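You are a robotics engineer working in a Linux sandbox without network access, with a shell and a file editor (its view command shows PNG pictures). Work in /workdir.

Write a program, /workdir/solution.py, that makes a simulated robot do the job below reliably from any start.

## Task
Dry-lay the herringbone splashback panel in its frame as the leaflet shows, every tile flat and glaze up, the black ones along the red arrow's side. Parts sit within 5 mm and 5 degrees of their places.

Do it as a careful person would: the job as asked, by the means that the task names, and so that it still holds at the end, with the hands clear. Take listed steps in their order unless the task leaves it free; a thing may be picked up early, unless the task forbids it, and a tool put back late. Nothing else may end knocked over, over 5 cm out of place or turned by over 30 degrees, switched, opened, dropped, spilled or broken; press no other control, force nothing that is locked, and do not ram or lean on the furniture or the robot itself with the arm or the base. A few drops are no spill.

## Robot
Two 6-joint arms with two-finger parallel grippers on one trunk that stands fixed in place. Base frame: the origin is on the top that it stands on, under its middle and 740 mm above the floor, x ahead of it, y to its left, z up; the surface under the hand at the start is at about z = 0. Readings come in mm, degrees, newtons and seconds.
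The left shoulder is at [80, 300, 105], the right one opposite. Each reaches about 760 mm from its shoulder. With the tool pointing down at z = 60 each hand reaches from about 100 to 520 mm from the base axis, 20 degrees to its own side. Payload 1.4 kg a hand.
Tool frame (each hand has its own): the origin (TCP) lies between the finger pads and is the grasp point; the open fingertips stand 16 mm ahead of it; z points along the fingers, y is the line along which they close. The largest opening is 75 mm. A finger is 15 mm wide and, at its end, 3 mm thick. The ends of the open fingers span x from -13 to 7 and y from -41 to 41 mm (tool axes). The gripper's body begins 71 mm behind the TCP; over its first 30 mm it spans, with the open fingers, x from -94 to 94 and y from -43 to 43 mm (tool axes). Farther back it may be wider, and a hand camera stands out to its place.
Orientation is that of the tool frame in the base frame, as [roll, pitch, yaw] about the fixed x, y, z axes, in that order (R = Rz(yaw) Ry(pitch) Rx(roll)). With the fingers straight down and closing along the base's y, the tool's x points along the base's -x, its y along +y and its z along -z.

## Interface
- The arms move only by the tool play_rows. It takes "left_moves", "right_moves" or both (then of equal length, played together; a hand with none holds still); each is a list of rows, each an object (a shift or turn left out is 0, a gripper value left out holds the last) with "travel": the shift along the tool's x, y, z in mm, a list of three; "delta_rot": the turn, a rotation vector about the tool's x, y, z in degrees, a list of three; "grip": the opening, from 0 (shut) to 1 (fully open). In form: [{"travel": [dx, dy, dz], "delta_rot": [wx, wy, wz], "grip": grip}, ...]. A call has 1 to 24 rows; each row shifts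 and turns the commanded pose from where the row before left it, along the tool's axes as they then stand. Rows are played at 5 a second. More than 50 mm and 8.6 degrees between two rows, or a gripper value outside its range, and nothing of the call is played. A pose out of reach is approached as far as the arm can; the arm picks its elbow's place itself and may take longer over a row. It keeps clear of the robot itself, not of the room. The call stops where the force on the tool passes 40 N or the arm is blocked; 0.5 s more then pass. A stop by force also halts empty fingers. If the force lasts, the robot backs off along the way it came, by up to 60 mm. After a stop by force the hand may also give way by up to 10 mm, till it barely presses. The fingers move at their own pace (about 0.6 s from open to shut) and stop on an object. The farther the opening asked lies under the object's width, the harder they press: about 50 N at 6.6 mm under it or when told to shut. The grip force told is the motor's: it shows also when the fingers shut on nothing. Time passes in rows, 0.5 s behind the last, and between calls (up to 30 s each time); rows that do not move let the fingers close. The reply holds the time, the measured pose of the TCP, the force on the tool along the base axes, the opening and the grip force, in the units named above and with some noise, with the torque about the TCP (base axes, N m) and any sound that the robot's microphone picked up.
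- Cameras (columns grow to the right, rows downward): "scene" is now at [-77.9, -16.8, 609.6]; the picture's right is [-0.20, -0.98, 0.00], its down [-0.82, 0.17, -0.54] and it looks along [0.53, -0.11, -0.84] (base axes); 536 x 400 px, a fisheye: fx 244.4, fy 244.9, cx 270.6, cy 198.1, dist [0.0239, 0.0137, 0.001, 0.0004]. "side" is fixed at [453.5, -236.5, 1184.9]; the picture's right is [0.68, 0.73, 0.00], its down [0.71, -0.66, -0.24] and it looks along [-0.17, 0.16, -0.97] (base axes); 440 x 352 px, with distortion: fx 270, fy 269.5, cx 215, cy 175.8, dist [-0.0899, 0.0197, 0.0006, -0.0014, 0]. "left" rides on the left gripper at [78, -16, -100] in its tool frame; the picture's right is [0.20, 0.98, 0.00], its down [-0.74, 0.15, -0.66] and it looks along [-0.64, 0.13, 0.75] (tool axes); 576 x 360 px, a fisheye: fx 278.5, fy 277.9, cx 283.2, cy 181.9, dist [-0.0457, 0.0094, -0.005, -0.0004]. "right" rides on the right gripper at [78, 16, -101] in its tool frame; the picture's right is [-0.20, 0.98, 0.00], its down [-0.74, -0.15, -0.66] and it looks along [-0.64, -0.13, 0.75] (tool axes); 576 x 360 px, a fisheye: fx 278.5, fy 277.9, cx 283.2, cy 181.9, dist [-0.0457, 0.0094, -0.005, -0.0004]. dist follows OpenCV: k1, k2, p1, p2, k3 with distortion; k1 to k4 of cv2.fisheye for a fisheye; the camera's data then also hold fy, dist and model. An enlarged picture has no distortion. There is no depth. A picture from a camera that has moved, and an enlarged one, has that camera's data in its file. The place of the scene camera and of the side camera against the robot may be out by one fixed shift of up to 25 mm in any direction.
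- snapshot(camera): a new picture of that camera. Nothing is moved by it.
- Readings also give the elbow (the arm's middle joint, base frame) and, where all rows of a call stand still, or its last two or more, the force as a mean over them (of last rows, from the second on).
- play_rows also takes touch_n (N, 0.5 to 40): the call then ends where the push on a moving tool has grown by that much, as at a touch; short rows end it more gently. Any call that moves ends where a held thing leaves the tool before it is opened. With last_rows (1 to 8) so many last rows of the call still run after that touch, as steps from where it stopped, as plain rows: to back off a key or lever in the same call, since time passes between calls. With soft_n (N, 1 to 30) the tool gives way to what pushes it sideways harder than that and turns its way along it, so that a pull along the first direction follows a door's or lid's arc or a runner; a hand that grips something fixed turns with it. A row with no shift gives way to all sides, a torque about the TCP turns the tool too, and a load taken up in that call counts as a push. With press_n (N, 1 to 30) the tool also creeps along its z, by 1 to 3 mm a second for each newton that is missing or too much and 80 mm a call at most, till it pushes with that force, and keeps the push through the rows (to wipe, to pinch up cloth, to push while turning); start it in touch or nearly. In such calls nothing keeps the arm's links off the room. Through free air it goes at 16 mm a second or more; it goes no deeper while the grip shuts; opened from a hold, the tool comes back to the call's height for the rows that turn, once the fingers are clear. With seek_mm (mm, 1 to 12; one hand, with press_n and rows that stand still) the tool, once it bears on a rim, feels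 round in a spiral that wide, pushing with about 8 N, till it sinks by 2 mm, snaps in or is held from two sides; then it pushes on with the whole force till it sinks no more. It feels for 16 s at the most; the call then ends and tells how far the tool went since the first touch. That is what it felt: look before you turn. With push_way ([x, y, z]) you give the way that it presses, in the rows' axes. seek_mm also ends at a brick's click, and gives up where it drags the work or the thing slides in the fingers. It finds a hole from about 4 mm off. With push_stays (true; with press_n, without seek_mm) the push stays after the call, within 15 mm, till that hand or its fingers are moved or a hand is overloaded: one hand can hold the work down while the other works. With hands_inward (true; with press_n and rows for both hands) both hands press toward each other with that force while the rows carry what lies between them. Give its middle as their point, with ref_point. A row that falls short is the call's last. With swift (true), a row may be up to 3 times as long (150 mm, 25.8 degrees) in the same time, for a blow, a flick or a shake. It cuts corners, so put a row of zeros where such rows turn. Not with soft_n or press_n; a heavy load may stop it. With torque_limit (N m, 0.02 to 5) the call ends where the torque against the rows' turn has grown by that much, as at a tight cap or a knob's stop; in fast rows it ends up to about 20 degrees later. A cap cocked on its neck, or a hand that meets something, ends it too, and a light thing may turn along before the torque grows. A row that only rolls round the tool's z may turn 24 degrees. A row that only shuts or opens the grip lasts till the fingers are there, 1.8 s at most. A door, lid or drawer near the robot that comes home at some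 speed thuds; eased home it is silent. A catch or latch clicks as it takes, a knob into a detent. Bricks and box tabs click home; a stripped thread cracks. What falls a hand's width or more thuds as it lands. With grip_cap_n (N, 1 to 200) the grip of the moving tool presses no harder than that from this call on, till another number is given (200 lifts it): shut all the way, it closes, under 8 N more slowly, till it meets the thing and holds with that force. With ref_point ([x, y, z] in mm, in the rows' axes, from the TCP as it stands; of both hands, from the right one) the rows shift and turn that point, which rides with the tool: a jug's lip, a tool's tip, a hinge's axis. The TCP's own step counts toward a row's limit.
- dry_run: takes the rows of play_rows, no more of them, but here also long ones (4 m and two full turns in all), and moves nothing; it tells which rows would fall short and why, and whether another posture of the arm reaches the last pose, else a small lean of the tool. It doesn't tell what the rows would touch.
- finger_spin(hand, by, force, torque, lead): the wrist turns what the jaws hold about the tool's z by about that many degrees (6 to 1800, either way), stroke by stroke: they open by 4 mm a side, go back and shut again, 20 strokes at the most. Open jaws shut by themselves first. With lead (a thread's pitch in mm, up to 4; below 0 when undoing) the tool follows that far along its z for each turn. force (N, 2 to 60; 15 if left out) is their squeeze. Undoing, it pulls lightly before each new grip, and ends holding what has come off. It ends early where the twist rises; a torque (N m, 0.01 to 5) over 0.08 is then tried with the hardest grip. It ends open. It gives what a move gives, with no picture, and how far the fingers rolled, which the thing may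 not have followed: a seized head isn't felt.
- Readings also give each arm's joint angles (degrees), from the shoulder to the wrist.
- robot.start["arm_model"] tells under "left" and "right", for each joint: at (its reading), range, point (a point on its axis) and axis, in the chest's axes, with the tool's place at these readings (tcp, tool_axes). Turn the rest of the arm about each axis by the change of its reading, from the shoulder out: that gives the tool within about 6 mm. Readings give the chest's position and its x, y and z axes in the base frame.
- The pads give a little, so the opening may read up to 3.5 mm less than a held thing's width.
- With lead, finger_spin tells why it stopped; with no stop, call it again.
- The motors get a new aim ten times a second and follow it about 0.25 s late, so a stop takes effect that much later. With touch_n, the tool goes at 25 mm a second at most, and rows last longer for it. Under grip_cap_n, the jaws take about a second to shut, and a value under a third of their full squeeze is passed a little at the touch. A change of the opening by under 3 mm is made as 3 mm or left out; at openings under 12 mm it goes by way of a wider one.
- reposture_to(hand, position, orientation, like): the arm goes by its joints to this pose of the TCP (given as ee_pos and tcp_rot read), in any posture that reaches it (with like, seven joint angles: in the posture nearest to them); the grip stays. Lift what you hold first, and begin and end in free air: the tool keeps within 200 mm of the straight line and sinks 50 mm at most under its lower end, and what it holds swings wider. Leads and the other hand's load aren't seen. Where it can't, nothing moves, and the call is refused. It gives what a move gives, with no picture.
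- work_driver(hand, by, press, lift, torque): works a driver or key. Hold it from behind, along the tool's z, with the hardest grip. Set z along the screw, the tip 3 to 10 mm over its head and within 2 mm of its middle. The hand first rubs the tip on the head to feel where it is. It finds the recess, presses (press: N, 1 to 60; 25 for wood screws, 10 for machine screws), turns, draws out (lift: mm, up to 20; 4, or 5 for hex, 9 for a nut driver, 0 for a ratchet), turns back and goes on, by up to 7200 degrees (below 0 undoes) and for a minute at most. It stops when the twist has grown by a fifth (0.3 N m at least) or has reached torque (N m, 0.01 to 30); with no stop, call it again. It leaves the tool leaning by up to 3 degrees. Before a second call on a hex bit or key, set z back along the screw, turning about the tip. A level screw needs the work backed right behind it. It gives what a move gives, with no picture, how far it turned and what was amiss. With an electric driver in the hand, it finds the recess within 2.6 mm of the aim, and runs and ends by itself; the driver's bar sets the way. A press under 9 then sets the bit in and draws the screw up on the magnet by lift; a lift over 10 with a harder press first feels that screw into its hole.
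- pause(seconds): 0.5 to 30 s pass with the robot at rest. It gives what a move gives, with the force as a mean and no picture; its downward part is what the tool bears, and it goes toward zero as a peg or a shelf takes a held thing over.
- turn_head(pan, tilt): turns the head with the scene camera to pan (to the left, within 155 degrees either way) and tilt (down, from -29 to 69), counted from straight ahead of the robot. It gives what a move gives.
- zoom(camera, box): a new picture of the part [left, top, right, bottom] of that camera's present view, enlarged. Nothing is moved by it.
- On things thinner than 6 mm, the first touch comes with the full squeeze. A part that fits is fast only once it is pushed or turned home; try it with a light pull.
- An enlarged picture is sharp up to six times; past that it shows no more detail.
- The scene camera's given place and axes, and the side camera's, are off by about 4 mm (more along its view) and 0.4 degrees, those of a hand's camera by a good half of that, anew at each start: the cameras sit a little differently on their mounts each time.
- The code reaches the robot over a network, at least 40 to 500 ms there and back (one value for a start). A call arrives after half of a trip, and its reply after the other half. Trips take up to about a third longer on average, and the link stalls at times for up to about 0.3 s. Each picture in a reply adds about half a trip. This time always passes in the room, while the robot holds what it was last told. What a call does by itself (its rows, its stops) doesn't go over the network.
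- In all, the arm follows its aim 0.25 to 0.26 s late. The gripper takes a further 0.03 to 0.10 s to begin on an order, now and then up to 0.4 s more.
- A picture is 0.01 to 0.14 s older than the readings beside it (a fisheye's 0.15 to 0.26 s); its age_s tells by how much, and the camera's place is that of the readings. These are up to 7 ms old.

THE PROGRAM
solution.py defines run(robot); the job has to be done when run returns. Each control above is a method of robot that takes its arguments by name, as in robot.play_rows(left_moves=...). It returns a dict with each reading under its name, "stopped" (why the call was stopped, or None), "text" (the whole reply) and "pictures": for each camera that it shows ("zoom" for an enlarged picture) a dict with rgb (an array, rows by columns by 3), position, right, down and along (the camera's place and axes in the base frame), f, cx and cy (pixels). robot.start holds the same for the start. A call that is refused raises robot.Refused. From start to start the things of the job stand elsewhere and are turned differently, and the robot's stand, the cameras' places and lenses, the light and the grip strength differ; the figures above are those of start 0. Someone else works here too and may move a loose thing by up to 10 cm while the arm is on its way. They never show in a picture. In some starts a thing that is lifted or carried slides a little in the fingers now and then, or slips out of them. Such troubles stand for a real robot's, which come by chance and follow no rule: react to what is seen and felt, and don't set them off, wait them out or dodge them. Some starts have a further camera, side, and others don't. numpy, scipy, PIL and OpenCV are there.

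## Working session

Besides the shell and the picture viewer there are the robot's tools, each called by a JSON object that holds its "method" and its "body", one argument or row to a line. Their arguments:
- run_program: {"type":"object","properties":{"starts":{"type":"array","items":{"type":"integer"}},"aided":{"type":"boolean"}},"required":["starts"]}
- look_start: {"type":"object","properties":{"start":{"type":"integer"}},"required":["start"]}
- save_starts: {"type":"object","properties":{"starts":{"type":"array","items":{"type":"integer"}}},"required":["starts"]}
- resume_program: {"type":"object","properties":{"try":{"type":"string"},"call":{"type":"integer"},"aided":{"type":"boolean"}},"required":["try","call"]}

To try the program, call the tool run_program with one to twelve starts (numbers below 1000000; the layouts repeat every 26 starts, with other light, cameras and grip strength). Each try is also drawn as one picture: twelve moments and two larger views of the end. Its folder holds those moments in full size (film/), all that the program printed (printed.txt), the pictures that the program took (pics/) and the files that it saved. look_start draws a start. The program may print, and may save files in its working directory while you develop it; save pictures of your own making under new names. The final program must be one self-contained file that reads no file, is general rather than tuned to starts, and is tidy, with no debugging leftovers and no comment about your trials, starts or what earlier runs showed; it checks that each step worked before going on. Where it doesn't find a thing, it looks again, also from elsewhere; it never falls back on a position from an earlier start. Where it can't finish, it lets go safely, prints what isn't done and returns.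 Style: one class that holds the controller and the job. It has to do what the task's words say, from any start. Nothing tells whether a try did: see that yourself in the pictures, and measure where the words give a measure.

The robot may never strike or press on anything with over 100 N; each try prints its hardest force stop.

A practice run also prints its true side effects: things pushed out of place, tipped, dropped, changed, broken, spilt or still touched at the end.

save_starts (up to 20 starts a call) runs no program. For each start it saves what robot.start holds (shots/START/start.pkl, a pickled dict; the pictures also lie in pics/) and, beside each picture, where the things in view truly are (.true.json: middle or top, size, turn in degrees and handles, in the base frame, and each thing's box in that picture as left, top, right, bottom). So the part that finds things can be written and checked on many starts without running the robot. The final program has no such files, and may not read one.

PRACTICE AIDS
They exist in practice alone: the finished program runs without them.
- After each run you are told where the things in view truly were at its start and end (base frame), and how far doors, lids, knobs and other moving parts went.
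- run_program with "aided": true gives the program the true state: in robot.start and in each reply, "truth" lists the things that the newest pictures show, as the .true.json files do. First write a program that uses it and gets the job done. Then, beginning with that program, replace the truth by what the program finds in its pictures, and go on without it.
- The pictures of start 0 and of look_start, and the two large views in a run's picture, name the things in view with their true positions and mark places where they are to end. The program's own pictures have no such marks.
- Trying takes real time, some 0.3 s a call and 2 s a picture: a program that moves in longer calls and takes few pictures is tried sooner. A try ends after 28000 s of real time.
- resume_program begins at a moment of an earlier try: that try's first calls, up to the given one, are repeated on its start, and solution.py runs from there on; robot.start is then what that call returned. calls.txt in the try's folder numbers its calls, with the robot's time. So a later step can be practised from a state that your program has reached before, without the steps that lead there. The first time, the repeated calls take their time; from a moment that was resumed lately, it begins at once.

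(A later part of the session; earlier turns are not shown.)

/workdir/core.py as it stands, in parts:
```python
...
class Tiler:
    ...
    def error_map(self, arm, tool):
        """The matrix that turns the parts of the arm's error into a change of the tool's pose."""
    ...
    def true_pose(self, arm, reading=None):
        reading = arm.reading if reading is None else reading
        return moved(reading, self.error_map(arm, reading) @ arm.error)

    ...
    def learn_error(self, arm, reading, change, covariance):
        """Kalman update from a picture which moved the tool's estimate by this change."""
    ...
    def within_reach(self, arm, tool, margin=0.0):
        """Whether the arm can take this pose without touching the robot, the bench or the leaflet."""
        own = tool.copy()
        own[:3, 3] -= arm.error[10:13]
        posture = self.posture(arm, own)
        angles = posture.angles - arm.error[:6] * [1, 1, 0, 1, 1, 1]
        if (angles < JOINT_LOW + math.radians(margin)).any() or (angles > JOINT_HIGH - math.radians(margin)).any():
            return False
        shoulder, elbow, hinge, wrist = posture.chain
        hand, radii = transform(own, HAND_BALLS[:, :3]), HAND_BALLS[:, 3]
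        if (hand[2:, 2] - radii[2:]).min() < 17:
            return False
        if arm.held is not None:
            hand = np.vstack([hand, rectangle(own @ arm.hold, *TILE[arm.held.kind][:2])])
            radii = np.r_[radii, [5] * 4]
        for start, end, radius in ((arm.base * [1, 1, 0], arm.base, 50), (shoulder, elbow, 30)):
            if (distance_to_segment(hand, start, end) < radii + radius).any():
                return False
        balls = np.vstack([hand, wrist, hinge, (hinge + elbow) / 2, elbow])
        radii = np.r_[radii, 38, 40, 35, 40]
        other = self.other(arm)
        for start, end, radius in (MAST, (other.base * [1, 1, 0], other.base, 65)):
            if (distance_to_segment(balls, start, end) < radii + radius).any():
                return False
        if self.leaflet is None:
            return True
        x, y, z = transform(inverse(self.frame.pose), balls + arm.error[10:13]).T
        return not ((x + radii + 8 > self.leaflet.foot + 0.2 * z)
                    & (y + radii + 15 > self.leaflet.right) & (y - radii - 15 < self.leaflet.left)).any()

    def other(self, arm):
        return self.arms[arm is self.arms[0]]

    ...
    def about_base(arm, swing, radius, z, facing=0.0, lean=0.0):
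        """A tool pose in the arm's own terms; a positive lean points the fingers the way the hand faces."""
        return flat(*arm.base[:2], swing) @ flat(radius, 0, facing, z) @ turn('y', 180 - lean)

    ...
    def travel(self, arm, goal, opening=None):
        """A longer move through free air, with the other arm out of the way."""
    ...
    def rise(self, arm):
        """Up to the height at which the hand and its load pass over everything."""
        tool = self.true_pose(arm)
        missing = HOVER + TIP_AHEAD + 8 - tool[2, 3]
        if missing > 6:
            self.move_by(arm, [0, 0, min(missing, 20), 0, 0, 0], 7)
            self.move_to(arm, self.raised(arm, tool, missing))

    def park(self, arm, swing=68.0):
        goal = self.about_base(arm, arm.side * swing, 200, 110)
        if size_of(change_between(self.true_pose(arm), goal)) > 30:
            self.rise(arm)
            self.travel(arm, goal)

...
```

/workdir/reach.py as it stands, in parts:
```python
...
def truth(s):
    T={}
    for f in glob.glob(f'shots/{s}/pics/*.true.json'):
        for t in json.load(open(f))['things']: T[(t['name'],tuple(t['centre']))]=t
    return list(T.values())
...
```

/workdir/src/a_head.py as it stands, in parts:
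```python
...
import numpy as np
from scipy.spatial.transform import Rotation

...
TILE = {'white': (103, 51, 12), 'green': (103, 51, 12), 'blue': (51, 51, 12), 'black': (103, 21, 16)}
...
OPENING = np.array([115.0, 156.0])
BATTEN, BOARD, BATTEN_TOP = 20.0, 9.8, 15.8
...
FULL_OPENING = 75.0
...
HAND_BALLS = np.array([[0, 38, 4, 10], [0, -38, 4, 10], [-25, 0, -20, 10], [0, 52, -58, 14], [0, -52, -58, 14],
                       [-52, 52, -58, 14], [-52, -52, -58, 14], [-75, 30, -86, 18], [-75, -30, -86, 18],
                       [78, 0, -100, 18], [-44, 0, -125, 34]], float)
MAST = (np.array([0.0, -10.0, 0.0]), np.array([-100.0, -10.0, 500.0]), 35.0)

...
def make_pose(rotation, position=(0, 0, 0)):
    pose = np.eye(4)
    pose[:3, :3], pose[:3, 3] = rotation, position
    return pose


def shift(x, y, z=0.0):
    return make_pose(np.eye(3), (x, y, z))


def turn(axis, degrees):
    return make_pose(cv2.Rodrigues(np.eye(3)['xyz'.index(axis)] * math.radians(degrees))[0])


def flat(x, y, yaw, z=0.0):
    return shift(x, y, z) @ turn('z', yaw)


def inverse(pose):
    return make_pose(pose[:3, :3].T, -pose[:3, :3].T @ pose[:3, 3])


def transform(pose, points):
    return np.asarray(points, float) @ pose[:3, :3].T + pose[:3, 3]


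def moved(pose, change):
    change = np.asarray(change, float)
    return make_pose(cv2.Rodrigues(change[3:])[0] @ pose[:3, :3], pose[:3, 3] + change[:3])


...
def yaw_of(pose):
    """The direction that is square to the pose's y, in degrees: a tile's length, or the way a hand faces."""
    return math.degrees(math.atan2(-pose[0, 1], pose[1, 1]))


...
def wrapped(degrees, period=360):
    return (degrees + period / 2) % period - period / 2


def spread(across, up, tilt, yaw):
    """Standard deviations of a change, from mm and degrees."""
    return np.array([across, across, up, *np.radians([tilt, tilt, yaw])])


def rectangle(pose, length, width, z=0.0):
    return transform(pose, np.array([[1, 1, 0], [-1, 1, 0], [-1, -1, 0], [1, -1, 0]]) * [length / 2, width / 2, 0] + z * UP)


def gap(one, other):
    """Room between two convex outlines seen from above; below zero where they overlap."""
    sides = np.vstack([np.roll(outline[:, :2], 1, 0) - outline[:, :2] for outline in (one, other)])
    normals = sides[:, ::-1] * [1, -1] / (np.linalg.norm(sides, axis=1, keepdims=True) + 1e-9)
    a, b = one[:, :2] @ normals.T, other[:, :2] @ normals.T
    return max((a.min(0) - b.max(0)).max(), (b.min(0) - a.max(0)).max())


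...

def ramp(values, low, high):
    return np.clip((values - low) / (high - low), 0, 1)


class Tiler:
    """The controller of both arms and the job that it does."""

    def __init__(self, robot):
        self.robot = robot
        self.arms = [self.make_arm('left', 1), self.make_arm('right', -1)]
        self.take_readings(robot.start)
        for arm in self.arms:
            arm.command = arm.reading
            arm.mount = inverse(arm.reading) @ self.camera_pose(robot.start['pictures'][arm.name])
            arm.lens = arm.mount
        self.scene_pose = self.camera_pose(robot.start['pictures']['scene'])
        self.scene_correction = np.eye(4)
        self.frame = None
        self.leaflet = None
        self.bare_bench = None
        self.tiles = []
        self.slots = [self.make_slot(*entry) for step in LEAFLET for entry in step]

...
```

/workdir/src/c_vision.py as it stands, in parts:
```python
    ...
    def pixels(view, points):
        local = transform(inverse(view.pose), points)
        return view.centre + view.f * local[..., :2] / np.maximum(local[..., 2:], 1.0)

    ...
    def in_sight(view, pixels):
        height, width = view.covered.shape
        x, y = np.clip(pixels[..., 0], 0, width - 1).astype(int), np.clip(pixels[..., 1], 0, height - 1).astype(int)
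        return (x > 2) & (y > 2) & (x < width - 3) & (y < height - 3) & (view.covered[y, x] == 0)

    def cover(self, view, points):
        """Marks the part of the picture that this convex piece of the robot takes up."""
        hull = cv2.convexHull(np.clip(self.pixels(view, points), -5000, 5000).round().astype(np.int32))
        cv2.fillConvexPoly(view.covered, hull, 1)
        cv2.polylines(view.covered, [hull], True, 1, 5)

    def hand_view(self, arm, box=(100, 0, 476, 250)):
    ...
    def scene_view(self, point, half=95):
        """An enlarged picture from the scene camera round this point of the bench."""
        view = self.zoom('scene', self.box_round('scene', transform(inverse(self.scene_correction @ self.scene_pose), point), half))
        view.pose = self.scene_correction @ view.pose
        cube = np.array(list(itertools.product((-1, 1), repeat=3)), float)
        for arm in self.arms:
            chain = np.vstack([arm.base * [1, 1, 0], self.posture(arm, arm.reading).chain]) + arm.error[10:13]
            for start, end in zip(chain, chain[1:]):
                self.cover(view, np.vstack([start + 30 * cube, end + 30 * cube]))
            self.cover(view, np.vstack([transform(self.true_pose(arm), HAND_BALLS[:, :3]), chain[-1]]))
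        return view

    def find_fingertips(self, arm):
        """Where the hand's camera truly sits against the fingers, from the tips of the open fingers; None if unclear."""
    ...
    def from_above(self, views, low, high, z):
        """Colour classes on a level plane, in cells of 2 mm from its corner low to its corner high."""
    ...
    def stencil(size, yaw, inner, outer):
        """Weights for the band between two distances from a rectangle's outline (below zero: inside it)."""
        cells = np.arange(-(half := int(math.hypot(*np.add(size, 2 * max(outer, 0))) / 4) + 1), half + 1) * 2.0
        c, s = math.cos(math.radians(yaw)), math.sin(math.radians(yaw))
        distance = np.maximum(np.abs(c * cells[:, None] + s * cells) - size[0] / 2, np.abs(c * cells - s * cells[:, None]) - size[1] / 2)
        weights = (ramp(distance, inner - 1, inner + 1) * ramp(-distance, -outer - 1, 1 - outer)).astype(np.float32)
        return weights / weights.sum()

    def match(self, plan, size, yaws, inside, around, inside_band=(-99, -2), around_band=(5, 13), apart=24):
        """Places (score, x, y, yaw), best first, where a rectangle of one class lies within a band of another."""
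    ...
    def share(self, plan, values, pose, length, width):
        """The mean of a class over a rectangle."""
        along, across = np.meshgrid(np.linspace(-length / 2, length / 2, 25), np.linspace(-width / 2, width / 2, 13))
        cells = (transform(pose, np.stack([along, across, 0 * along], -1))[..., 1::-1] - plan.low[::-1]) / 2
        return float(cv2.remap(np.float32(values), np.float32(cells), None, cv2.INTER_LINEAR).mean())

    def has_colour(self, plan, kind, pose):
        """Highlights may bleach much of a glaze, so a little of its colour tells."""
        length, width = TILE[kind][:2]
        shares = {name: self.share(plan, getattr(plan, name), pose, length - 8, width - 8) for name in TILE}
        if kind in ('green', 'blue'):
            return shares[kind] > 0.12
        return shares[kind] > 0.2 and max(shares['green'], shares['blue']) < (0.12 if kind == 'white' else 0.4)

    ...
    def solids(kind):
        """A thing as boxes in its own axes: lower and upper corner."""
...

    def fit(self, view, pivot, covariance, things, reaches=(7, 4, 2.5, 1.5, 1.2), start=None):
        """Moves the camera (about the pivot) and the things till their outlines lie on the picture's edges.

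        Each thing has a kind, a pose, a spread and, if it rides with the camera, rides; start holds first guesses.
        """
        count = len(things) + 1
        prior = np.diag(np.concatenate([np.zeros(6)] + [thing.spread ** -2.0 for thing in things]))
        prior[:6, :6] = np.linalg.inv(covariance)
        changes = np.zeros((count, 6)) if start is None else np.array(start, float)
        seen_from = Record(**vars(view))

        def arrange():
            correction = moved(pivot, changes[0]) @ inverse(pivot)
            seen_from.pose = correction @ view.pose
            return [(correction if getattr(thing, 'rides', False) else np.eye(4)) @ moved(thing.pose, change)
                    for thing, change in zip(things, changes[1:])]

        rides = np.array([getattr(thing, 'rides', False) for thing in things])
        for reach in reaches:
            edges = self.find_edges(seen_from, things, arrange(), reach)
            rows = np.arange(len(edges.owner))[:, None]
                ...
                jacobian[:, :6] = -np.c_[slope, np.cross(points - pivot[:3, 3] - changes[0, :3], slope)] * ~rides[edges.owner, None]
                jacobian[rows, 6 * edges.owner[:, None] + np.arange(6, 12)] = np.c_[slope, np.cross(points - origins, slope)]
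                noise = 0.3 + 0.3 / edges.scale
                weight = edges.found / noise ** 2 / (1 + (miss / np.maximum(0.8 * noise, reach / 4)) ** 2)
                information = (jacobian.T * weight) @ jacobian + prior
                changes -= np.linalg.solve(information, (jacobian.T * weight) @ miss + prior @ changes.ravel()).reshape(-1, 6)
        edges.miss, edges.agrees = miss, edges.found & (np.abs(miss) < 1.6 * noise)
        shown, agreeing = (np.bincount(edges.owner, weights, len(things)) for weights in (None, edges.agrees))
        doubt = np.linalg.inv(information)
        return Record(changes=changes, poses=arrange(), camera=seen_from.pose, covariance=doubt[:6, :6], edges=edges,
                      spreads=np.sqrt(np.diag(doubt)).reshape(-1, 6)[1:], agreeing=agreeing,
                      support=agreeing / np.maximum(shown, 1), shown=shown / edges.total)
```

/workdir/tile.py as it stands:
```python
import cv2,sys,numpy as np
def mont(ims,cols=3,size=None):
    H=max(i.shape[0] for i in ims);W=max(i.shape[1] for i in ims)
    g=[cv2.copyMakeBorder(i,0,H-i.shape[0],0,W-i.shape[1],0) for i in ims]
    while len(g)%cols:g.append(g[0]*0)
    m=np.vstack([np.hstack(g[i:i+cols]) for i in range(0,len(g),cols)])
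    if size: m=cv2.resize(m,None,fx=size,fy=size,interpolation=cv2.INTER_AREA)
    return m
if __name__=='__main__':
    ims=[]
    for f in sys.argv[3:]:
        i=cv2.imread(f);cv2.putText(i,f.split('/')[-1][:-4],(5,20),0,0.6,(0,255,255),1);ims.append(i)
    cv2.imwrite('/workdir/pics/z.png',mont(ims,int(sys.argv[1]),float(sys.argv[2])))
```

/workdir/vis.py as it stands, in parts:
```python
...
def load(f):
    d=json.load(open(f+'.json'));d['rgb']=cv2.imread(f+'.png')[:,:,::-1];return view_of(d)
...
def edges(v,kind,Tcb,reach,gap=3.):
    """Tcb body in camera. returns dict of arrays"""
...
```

View /workdir/pics/z.png

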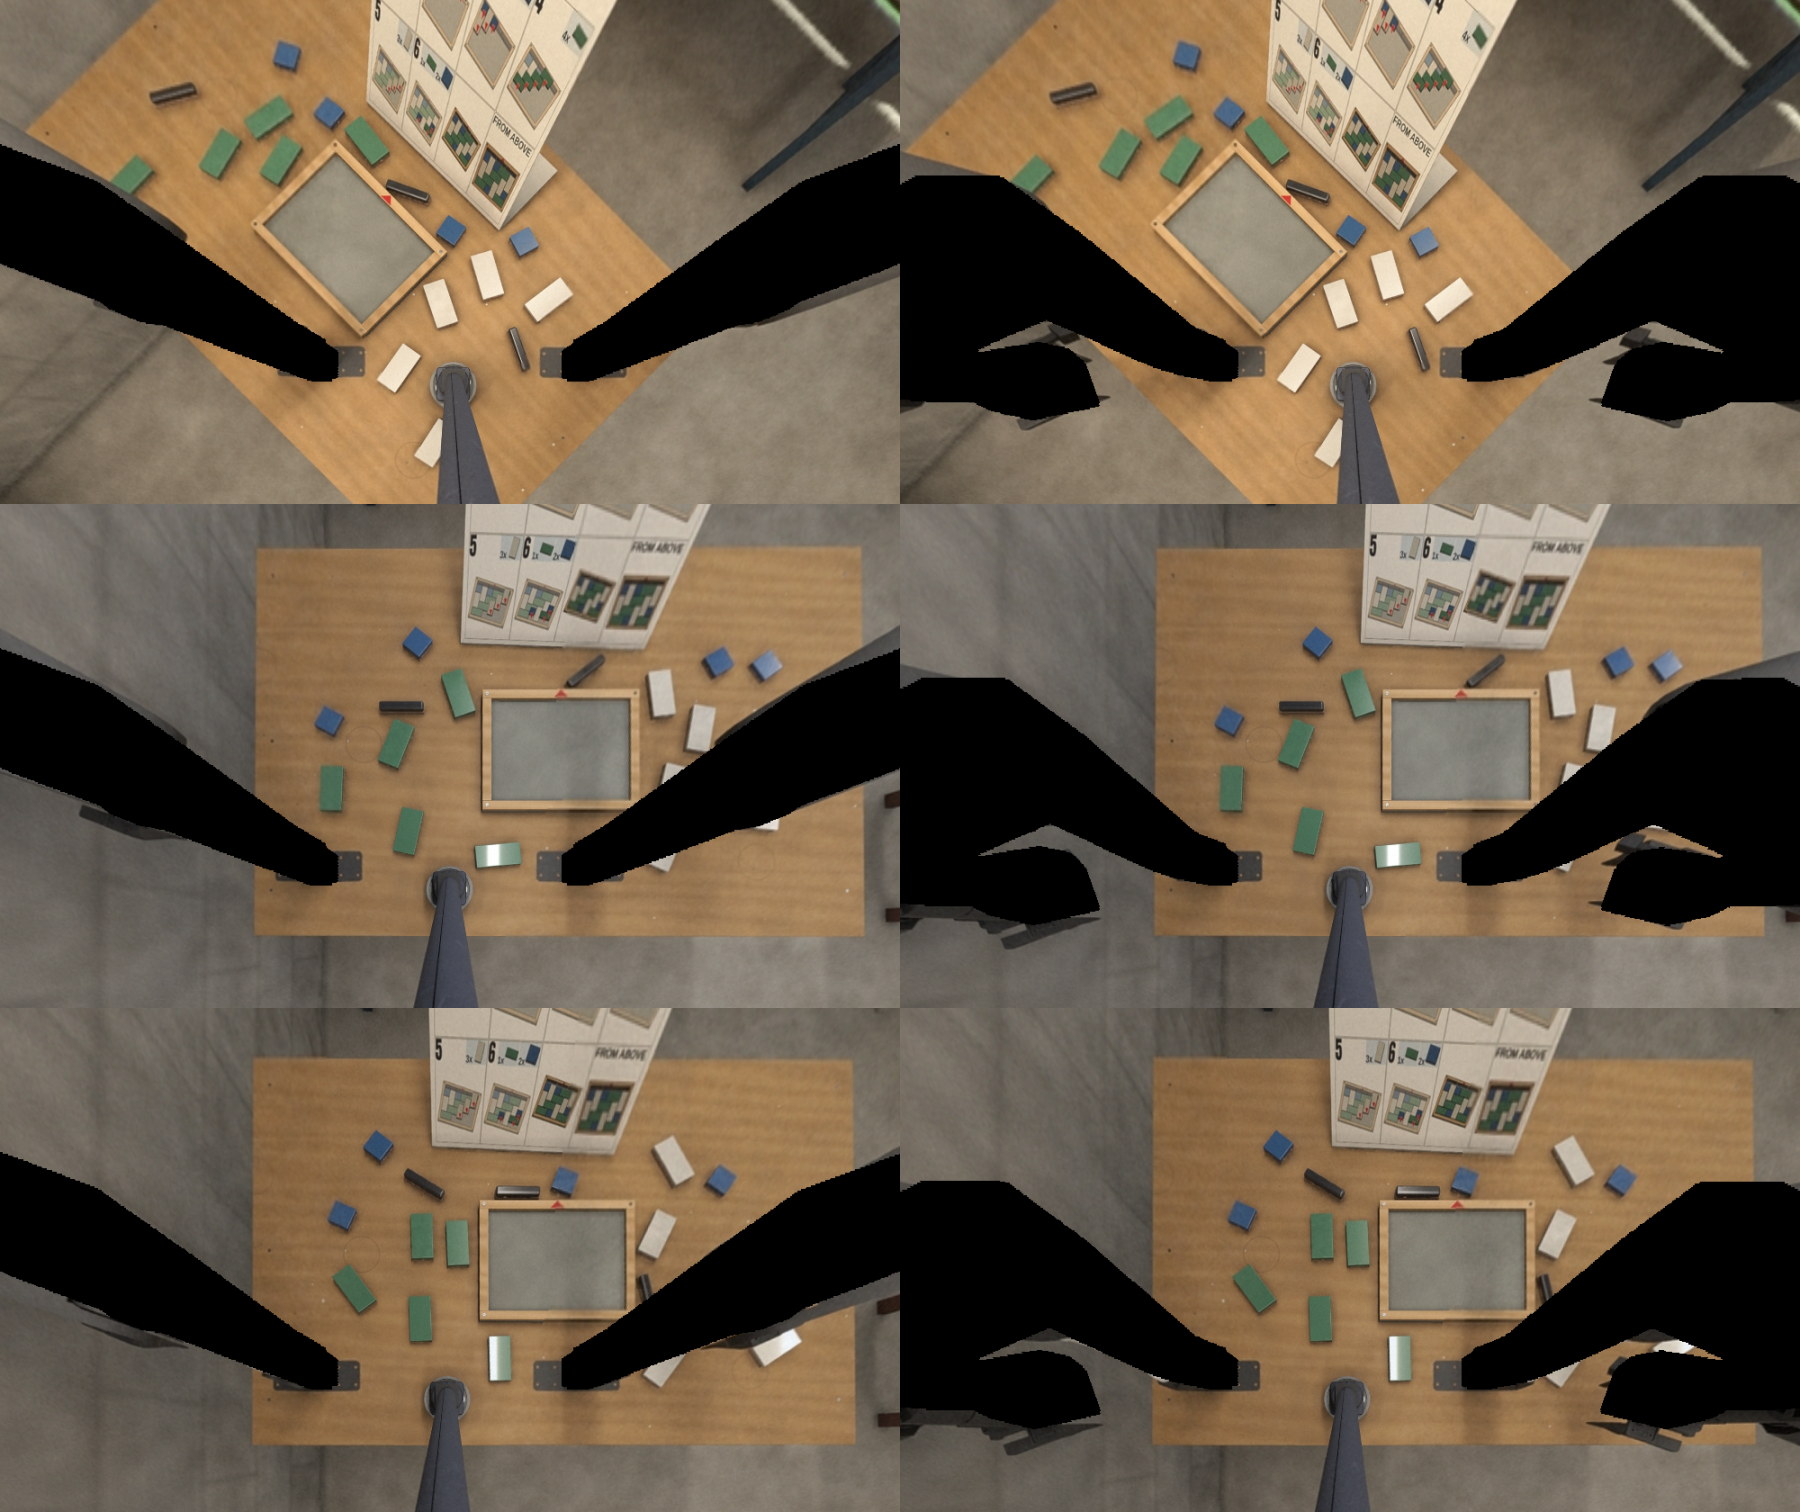

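```bash
cd /workdir && python3 - <<'E'
s=open('src/a_head.py').read()
s=s.replace("MAST = (np.array([0.0, -10.0, 0.0]), np.array([-100.0, -10.0, 500.0]), 35.0)","MAST = (np.array([0.0, 0.0, 0.0]), np.array([-100.0, 0.0, 480.0]), 35.0)\n\n# The corners of the bench's map, which has cells of 2 mm.\nMAP_LOW, MAP_HIGH = np.array([-300, -1000]), np.array([860, 1000])")
s=s.replace("""        self.leaflet = None
        self.bare_bench = None
""","""        self.bench = None
""")
open('src/a_head.py','w').write(s)
s=open('src/b_motion.py').read()
a=s.index("        if self.leaflet is None:");b=s.index("    def other(")
s=s[:a]+'''        if self.bench is None:
            return True
        under_leaning_leaflet = balls + arm.error[10:13] - 0.2 * balls[:, 2:] * self.frame.pose[:3, 0]
        return bool((self.bench.to_leaflet[self.cells(under_leaning_leaflet)] > radii + 7).all()
                    and (self.bench.top[self.cells(tool[:3, 3])] or np.linalg.norm(own[:2, 3] - arm.base[:2]) < 270))

    @staticmethod
    def cells(points):
        cells = (np.clip(points[..., :2], MAP_LOW, MAP_HIGH - 2) - MAP_LOW).astype(int) // 2
        return cells[..., 0], cells[..., 1]

'''+s[b:]
open('src/b_motion.py','w').write(s)
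s=open('src/c_vision.py').read()
s=s.replace("""            self.cover(view, np.vstack([transform(self.true_pose(arm), HAND_BALLS[:, :3]), chain[-1]]))
""","""            self.cover(view, np.vstack([transform(self.true_pose(arm), HAND_BALLS[:, :3]), chain[-1] + 30 * cube]))
        self.cover(view, np.vstack([end + 18 * cube for end in MAST[:2]]))
""")
s=s.replace("""        prior = np.diag(np.concatenate([np.zeros(6)] + [thing.spread ** -2.0 for thing in things]))
        prior[:6, :6] = np.linalg.inv(covariance)
""","""        axes = [np.kron(np.eye(2), thing.pose[:3, :3]) for thing in things]
        prior = block_diag(np.linalg.inv(covariance), *(a / thing.spread ** 2 @ a.T for a, thing in zip(axes, things)))
""")
s=s.replace("""        Each thing has a kind, a pose, a spread and, if it rides with the camera, rides; start holds first guesses.
""","""        Each thing has a kind, a pose and a spread in its own axes; a held tile rides with the camera.
""")
s=s.replace("reaches=(7, 4, 2.5, 1.5, 1.2), start=None):","reaches=(7, 4, 2.5, 1.5, 1.2), start=(0, 0)):")
s=s.replace("""        changes = np.zeros((count, 6)) if start is None else np.array(start, float)
        seen_from = Record(**vars(view))
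""","""        changes = np.zeros((count, 6))
        changes[0, :2] = start
        seen_from = Record(**vars(view))
        rides = np.array([any(thing is arm.held for arm in self.arms) for thing in things])
""")
s=s.replace("""            return [(correction if getattr(thing, 'rides', False) else np.eye(4)) @ moved(thing.pose, change)
                    for thing, change in zip(things, changes[1:])]

        rides = np.array([getattr(thing, 'rides', False) for thing in things])
""","""            return [(correction if held else np.eye(4)) @ moved(thing.pose, change)
                    for thing, change, held in zip(things, changes[1:], rides)]

""")
s=s.replace("""        doubt = np.linalg.inv(information)
        return Record(changes=changes, poses=arrange(), camera=seen_from.pose, covariance=doubt[:6, :6], edges=edges,
                      spreads=np.sqrt(np.diag(doubt)).reshape(-1, 6)[1:], agreeing=agreeing,
                      support=agreeing / np.maximum(shown, 1), shown=shown / edges.total)""","""        doubt = np.linalg.inv(information)
        return Record(change=changes[0], poses=arrange(), camera=seen_from.pose, covariance=doubt[:6, :6], edges=edges,
                      spreads=np.sqrt(np.diag(doubt)).reshape(-1, 6)[1:], agreeing=agreeing,
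                      support=agreeing / np.maximum(shown, 1), shown=shown / edges.total)""")
open('src/c_vision.py','w').write(s)
s=open('src/a_head.py').read()
s=s.replace("from scipy.spatial.transform import Rotation","from scipy.linalg import block_diag\nfrom scipy.spatial.transform import Rotation")
s=s.replace("""def ramp(values, low, high):
    return np.clip((values - low) / (high - low), 0, 1)
""","""def ramp(values, low, high):
    return np.clip((values - low) / (high - low), 0, 1)


# How well the pose of a thing is known before a look, along its own axes.
FIXED = spread(0.01, 0.01, 0.002, 0.002)
LOOSE = spread(4, 0.1, 0.1, 2)
LAID = spread(1.2, 0.1, 0.1, 0.8)
HELD = np.array([5, 0.8, 3, *np.radians([1.5, 5, 1.2])])
ASKEW = spread(4, 6, 8, 4)
""")
open('src/a_head.py','w').write(s)
E
cat > src/d_map.py <<'E'

    # ---------------------------------------------------------------- the map of the bench

    @staticmethod
    def footprint(tile, pose=None, margin=0.0):
        length, width, _ = TILE[tile.kind]
        return rectangle(tile.pose if pose is None else pose, length + 2 * margin, width + 2 * margin)

    def frame_footprint(self):
        return rectangle(self.frame.pose, *(2 * (OPENING + BATTEN)))

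    def battens(self):
        return [rectangle(self.frame.pose @ shift(*(low + high)[:2] / 2), *(high - low)[:2]) for low, high in self.solids('frame')]

    def obstacles(self, but):
        """The outline and the top of everything that lies on the bench, but for one tile."""
        return [(outline, BATTEN_TOP) for outline in self.battens()] + [
            (self.footprint(tile), self.footprint(tile)[:, 2].max() + TILE[tile.kind][2]) for tile in self.tiles if tile is not but]

    def survey(self):
        """Looks the bench over with the scene camera, both arms out of the way."""
        for arm in self.arms:
            self.park(arm)
        views = [self.scene_view([x, y, 0]) for x in (30, 450) for y in (-480, 0, 480)]
        if self.frame is None:
            self.find_frame(views)
        plan = self.from_above(views, MAP_LOW, MAP_HIGH, 12)
        self.map_bench(plan)
        self.map_tiles(views, plan)

    def find_frame(self, views):
        """Finds the frame and its arrow; the frame's known size also sets the scene camera's height and tilt right."""
        plan = self.from_above(views, MAP_LOW, MAP_HIGH, BATTEN_TOP)
        for _, x, y, yaw in self.match(plan, 2 * OPENING, range(0, 180, 5), plan.thing, plan.wood, (-40, -2), (3, 19), 100)[:3]:
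            view = self.scene_view([x, y, 0], 100)
            frame = Record(kind='frame', pose=flat(x, y, yaw), spread=spread(20, 0.01, 0.002, 4))
            result = self.fit(view, view.pose, np.diag(spread(0.1, 14, 0.5, 0.01) ** 2), [frame], (14, 10, 7, 4, 2.5, 2))
            correction = result.camera @ inverse(view.pose)
            view.pose, pose = result.camera, result.poses[0]
            near = self.from_above([view], pose[:2, 3] - 230, pose[:2, 3] + 230, BATTEN_TOP)
            ends = [pose, pose @ turn('z', 180)]
            reds = [self.share(near, near.red, end @ shift(OPENING[0] + BATTEN / 2, 0), BATTEN, 40) for end in ends]
            if result.support[0] > 0.4 and max(reds) > 0.04 + 2 * min(reds):
                frame.pose, frame.spread = ends[int(np.argmax(reds))], FIXED
                self.frame, self.scene_correction = frame, correction @ self.scene_correction
                for other in views:
                    other.pose = correction @ other.pose
                return
        raise RuntimeError('the frame with its red arrow was not found')

    def map_bench(self, plan):
        """Notes where the bench top is, where it is bare, and how far each spot is from the standing leaflet."""
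        wood = cv2.morphologyEx(np.uint8(plan.wood > 0.5), cv2.MORPH_OPEN, np.ones((15, 15), np.uint8))
        count, labels, stats, middles = cv2.connectedComponentsWithStats(wood)
        pieces = [i for i in range(1, count) if stats[i, cv2.CC_STAT_AREA] > 1500
                  and np.linalg.norm(MAP_LOW + 2 * middles[i, ::-1] - self.frame.pose[:2, 3]) < 800]
        spots = cv2.findNonZero(np.uint8(np.isin(labels, pieces)))
        top = cv2.fillConvexPoly(np.zeros_like(wood), cv2.convexHull(spots), 1)
        things = cv2.morphologyEx(np.uint8(plan.thing > 0.5), cv2.MORPH_CLOSE, np.ones((3, 3), np.uint8)) & top
        cv2.fillConvexPoly(things, np.int32(self.cells(self.frame_footprint())[::-1]).T, 0)
        outlines = cv2.findContours(things, cv2.RETR_EXTERNAL, cv2.CHAIN_APPROX_SIMPLE)[0]
        square = np.uint8(self.stencil((84, 84), yaw_of(self.frame.pose), -99, 0) > 0)
        large = cv2.morphologyEx(cv2.drawContours(things, outlines, -1, 1, -1), cv2.MORPH_OPEN, square)
        large[:self.cells(np.array([150, 0]))[0]] = 0
        self.bench = Record(top=top > 0, seen=plan.seen.copy(), bare=plan.wood > 0.5,
                            to_leaflet=2 * cv2.distanceTransform(1 - large, cv2.DIST_L2, 5))

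    def map_tiles(self, views, plan):
        """Drops loose tiles from the map that are gone, and adds those that show up."""
        self.tiles = [tile for tile in self.tiles if tile.slot is not None
                      or self.share(plan, plan.wood, tile.pose, *np.subtract(TILE[tile.kind][:2], 8)) < 0.55]
        places = []
        for kinds, period in ((('green', 'white'), 180), (('blue',), 90), (('black',), 180)):
            found = self.match(plan, TILE[kinds[0]][:2], range(0, period, 10), plan.thing, plan.wood)
            places += [(score, kind, flat(x, y, yaw)) for score, x, y, yaw in found if score > 0.45 for kind in kinds]
        settled = []
        for _, kind, pose in sorted(places, key=lambda place: -place[0]):
            tile = Record(kind=kind, pose=pose, spread=spread(8, 0.1, 0.1, 6), slot=None, failures=0, lost=False)
            core = self.footprint(tile, margin=-7)
            if (any(gap(core, outline) < 0 for outline in [self.frame_footprint()] + settled)
                    or self.bench.to_leaflet[self.cells(pose[:3, 3])] < 8 or not self.has_colour(plan, kind, pose)):
                continue
            view = max(views, key=lambda view: self.in_sight(view, self.pixels(view, core)).sum()
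                       - np.abs(self.pixels(view, pose[:3, 3]) / len(view.rgb) - 0.5).max())
            result = self.fit(view, view.pose, np.diag(FIXED ** 2), [tile], (8, 5, 3, 2))
            if result.support[0] < 0.5 or result.shown[0] < 0.5 or result.spreads[0, :2].max() > 2:
                continue
            tile.pose, tile.spread = result.poses[0], LOOSE
            settled.append(self.footprint(tile))
            known = [other for other in self.tiles if gap(self.footprint(other), self.footprint(tile, margin=-7)) < 0]
            if not any(other.kind == kind and self.misplacement(other, tile.pose) < 9 for other in known):
                self.tiles = [other for other in self.tiles if not any(other is twin for twin in known)] + [tile]

    @staticmethod
    def alike_poses(kind, pose):
        """The poses in which a tile looks the same."""
        return [pose @ turn('z', yaw) for yaw in range(0, 360, 90 if kind == 'blue' else 180)]

    def misplacement(self, tile, pose):
        """How far the tile's worst corner is from lying at this pose, seen from above."""
        return min(np.linalg.norm((self.footprint(tile) - self.footprint(tile, alike))[:, :2], axis=1).max()
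                   for alike in self.alike_poses(tile.kind, pose))

    def missing(self):
        """The kinds of which fewer tiles are on the map than the panel takes."""
        return {kind for kind in TILE if sum(tile.kind == kind for tile in self.tiles) < sum(slot.kind == kind for slot in self.slots)}

    def search(self, enough):
        """Goes over the parts of the bench that have not been seen with the hands' cameras, until enough() holds."""
        stations = [(arm, self.about_base(arm, swing, radius, 100, facing, lean))
                    for arm in self.arms for swing in range(-135, 136, 15)
                    for radius, facing, lean in ((210, 0, 0), (300, 0, 0), (400, 0, 0), (500, 0, 20))]
        stations = [(arm, tool) for arm, tool in stations if self.within_reach(arm, tool, 2)]
        while not enough() and stations:
            unseen = np.float32(self.bench.top & ~self.bench.seen & (self.bench.to_leaflet > 0))
            unseen = cv2.GaussianBlur(cv2.erode(unseen, np.ones((7, 7))), (0, 0), 35)
            best = max(range(len(stations)), key=lambda i: unseen[self.cells(stations[i][1][:3, 3])])
            arm, tool = stations.pop(best)
            if unseen[self.cells(tool[:3, 3])] < 0.04:
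                return
            self.take_turn(arm)
            self.travel(arm, tool)
            self.look(arm, explore=230)

    # ---------------------------------------------------------------- looking with a hand

    def take_turn(self, arm):
        """Clears the way for this arm and, the first time, gets to know it."""
        self.park(self.other(arm))
        self.rise(arm)
        if not arm.calibrated:
            self.calibrate(arm)

    def calibrate(self, arm):
        """Measures the camera against the fingertips, and the arm's error against the things on the bench."""
        marks = [tile.pose[:3, 3] for tile in self.tiles] + list(self.frame_footprint()) * 2
        stations = [self.about_base(arm, swing, radius, 85) for swing in range(-100, 101, 20) for radius in (240, 320, 400)]
        stations = sorted((tool for tool in stations if self.within_reach(arm, tool, 2)), key=lambda tool: -sum(
            math.exp(-(np.linalg.norm(mark[:2] - tool[:2, 3]) / 130) ** 2) for mark in marks))
        places, looks = [], 0
        for tool in stations[:8]:
            self.travel(arm, tool, FULL_OPENING)
            if arm.lens is arm.mount and (place := self.find_fingertips(arm)) is not None:
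                if any(np.linalg.norm(place - earlier) < 0.8 for earlier in places):
                    arm.lens = make_pose(arm.mount[:3, :3], place)
                places.append(place)
            if arm.lens is not arm.mount:
                looks += self.look(arm).trusted
            if looks >= 2:
                break
        arm.calibrated = True

    def look(self, arm, focus=None, explore=0):
        """Takes a picture with the hand and brings the arm's error and the poses of the things in it up to date.

        The result tells whether the picture could be trusted, and how much of the focus's outline agrees with it.
        """
        view = self.hand_view(arm)
        if arm.held is not None:
            arm.held.pose = view.tool @ arm.hold
        things = [self.frame] + [tile for tile in self.tiles if np.linalg.norm(tile.pose[:2, 3] - view.tool[:2, 3]) < 230]
        to_pose = self.error_map(arm, view.reading)
        covariance = to_pose @ arm.doubt @ to_pose.T
        result = self.fit(view, view.tool, covariance, things)
        resting = np.array([thing is not arm.held for thing in things])

        def trusted(fit):
            return fit.agreeing[resting].sum() > max(24, 0.45 * resting[fit.edges.owner].sum())

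        if not trusted(result) or covariance[0, 0] + covariance[1, 1] > 100:
            for offset in self.offsets(view, things, covariance):
                other = self.fit(view, view.tool, covariance, things, (10, 7, 4, 2.5, 1.5, 1.2), offset)
                if other.agreeing[resting].sum() > result.agreeing[resting].sum():
                    result = other
        result.trusted, result.focus, result.view, result.things = trusted(result), 0.0, view, things
        if result.trusted:
            self.learn_error(arm, view.reading, result.change, result.covariance)
            view.pose = result.camera
        for thing, pose, support, agreeing in zip(things, result.poses, result.support, result.agreeing):
            if thing is arm.held and support > 0.35:
                arm.hold = arm.lens @ inverse(result.camera) @ pose
                thing.pose = view.pose @ inverse(arm.lens) @ arm.hold
            elif result.trusted and thing is not self.frame and support > 0.4 and agreeing > 12:
                thing.pose = pose
            if thing is focus and (result.trusted or thing is arm.held):
                result.focus = support * min(1.0, agreeing / 20)
        if explore:
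            self.explore(view, explore)
        return result

    def offsets(self, view, things, covariance):
        """Shifts of the camera's estimate that would make a mapped thing meet a like thing in the picture."""
        middle = view.tool[:2, 3]
        plan = self.from_above([view], middle - 260, middle + 260, 14)
        limit = 12 + 3.5 * math.sqrt(max(covariance[0, 0], covariance[1, 1]))
        offsets = []
        for thing in things:
            yaws = yaw_of(thing.pose) + np.array([-5, 0, 5])
            if thing is self.frame:
                places = self.match(plan, 2 * OPENING, yaws, plan.thing, plan.wood, (-20, -2), (3, 19))
            elif thing.spread is LOOSE:
                places = [place for place in self.match(plan, TILE[thing.kind][:2], yaws, plan.thing, plan.wood) if place[0] > 0.4]
            else:
                continue
            near = [thing.pose[:2, 3] - (x, y) for _, x, y, _ in places if math.dist(thing.pose[:2, 3], (x, y)) < limit]
            offsets += [(math.dist(thing.pose[:2, 3], middle), offset) for offset in near[:1]]
        return [offset for _, offset in sorted(offsets, key=lambda entry: entry[0])[:4]]

    def explore(self, view, reach):
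        """Maps what a hand's picture shows within this reach of the fingers."""
        low = np.clip(2 * np.floor((view.pose[:2, 3] + 0.6 * view.pose[2, 3] * view.pose[:2, 2] - reach) / 2), MAP_LOW, MAP_HIGH - 2 * reach)
        plan = self.from_above([view], low, low + 2 * reach, 12)
        self.map_tiles([view], plan)
        row, column = self.cells(low)
        patch = np.s_[row:row + reach, column:column + reach]
        self.bench.seen[patch] |= plan.seen
        self.bench.bare[patch] = np.where(plan.seen, plan.wood > 0.5, self.bench.bare[patch])
E
cat > build.sh <<'E'
#!/bin/sh
cd /workdir; cat src/*.py > core.py; if [ -n "$1" ]; then cat core.py "$@" > solution.py; else cp core.py solution.py; fi
E
chmod +x build.sh; ./build.sh; cat > t6.py <<'E'
from core import *
import pickle,time
from tile import mont
from reach import truth
np.set_printoptions(precision=1,suppress=True,linewidth=200)
class R: pass
ims=[]
for s in (24,6,10,3,22,13):
    D=pickle.load(open(f'runs/013_start{s}/data.pkl','rb'));r=R();r.start=D['start'];t=Tiler(r)
    rd,vs=D['sets'][0];t0=time.time()
    cube = np.array(list(itertools.product((-1, 1), repeat=3)), float)
    for v in vs: v.rgb=v.rgb.astype('f4');t.cover(v, np.vstack([end + 18 * cube for end in MAST[:2]]))
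    t.scene_view=lambda p,h: Record(**vars(min(vs,key=lambda v:np.abs(t.pixels(v,p)-268).max()/v.f)))
    t.find_frame(vs);t1=time.time()
    plan=t.from_above(vs,MAP_LOW,MAP_HIGH,12);t.map_bench(plan);t.map_tiles(vs,plan)
    print(s,t.frame.pose[:2,3],round(yaw_of(t.frame.pose),1),t.scene_correction[:3,3],len(t.tiles),t1-t0,time.time()-t1)
    tr=truth(s);E=[]
    for x in t.tiles:
        m=min(tr,key=lambda k:math.dist(k['centre'][:2],x.pose[:2,3]));e=x.pose[:2,3]-m['centre'][:2]
        if np.linalg.norm(e)>30 or x.kind not in m['name']: print('   extra',x.kind,x.pose[:2,3])
        else: E.append([*e,wrapped(yaw_of(x.pose)-m['yaw'],90)])
    print('   err',np.mean(E,0),np.abs(E-np.mean(E,0)).max(0))
    im=np.dstack([plan.blue+plan.white+.3*plan.black,plan.green+plan.white+.3*plan.black,plan.wood*.5+plan.white+.3*plan.black+plan.red]).clip(0,1)*255;im=im.astype('u1')
    im[~t.bench.top]//=3;im[t.bench.to_leaflet==0,2]=255;im[t.bench.to_leaflet==0,1]=0
    for o in [t.footprint(x) for x in t.tiles]+t.battens(): cv2.polylines(im,[np.int32(t.cells(o)[::-1]).T],True,(0,255,255))
    ims.append(im[::-1,::-1])
cv2.imwrite('pics/z.png',mont(ims,2,0.8))
E
python3 t6.py
```

```text
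24 [329.8 224.4] -45.2 [-1.1 -0.6  5.9] 16 4.2981250286102295 4.814502239227295
   extra green [508.4 378.9]
   extra black [364.5 633.7]
   err [-2.1 -8.3 -0.2] [3.4 1.9 2.3]
6 [ 315.4 -247.3] 0.0 [-7.3 -0.3 21. ] 13 4.189722537994385 4.626785516738892
   extra white [  79.2 -112.6]
   extra white [ 496.8 -705.6]
   err [-3.8 -1.9  0.6] [3.1 7.9 2.6]
10 [ 306.  -243.6] 0.1 [-5.5 -2.6 23.2] 14 4.261494398117065 4.764963150024414
   extra white [  82.8 -119.8]
   err [-13.7   1.    0.5] [ 2.6 15.2  1. ]
3 [ 332.1 -252.4] -0.2 [-8.3 -2.1 22.6] 17 4.750474214553833 4.751501798629761
   extra white [135.2 -84.1]
   extra black [ 94.5 246.3]
   extra black [ 380.  -647.5]
   extra black [144.6 344.7]
   err [13.4 -7.7 -0.1] [3.8 6.  1.2]Traceback (most recent call last):
  File "/workdir/t6.py", line 14, in <module>
    t.find_frame(vs);t1=time.time()
    ~~~~~~~~~~~~^^^^
  File "/workdir/core.py", line 761, in find_frame
    near = self.from_above([view], pose[:2, 3] - 230, pose[:2, 3] + 230, BATTEN_TOP)
  File "/workdir/core.py", line 535, in from_above
    raise RuntimeError('the bench is not in view')
RuntimeError: the bench is not in view
```

```bash
cd /workdir && sed -i 's/for s in (24,6,10,3,22,13):/for s in (24,6,10,3):/' t6.py && sed -i 's/    t.scene_view=lambda p,h.*/    t.scene_view=lambda p,h: Record(**vars(min(vs,key=lambda v:np.abs(t.pixels(v,p)-268).max())))/' t6.py && python3 t6.py >/dev/null
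```

```text
(no output)
```

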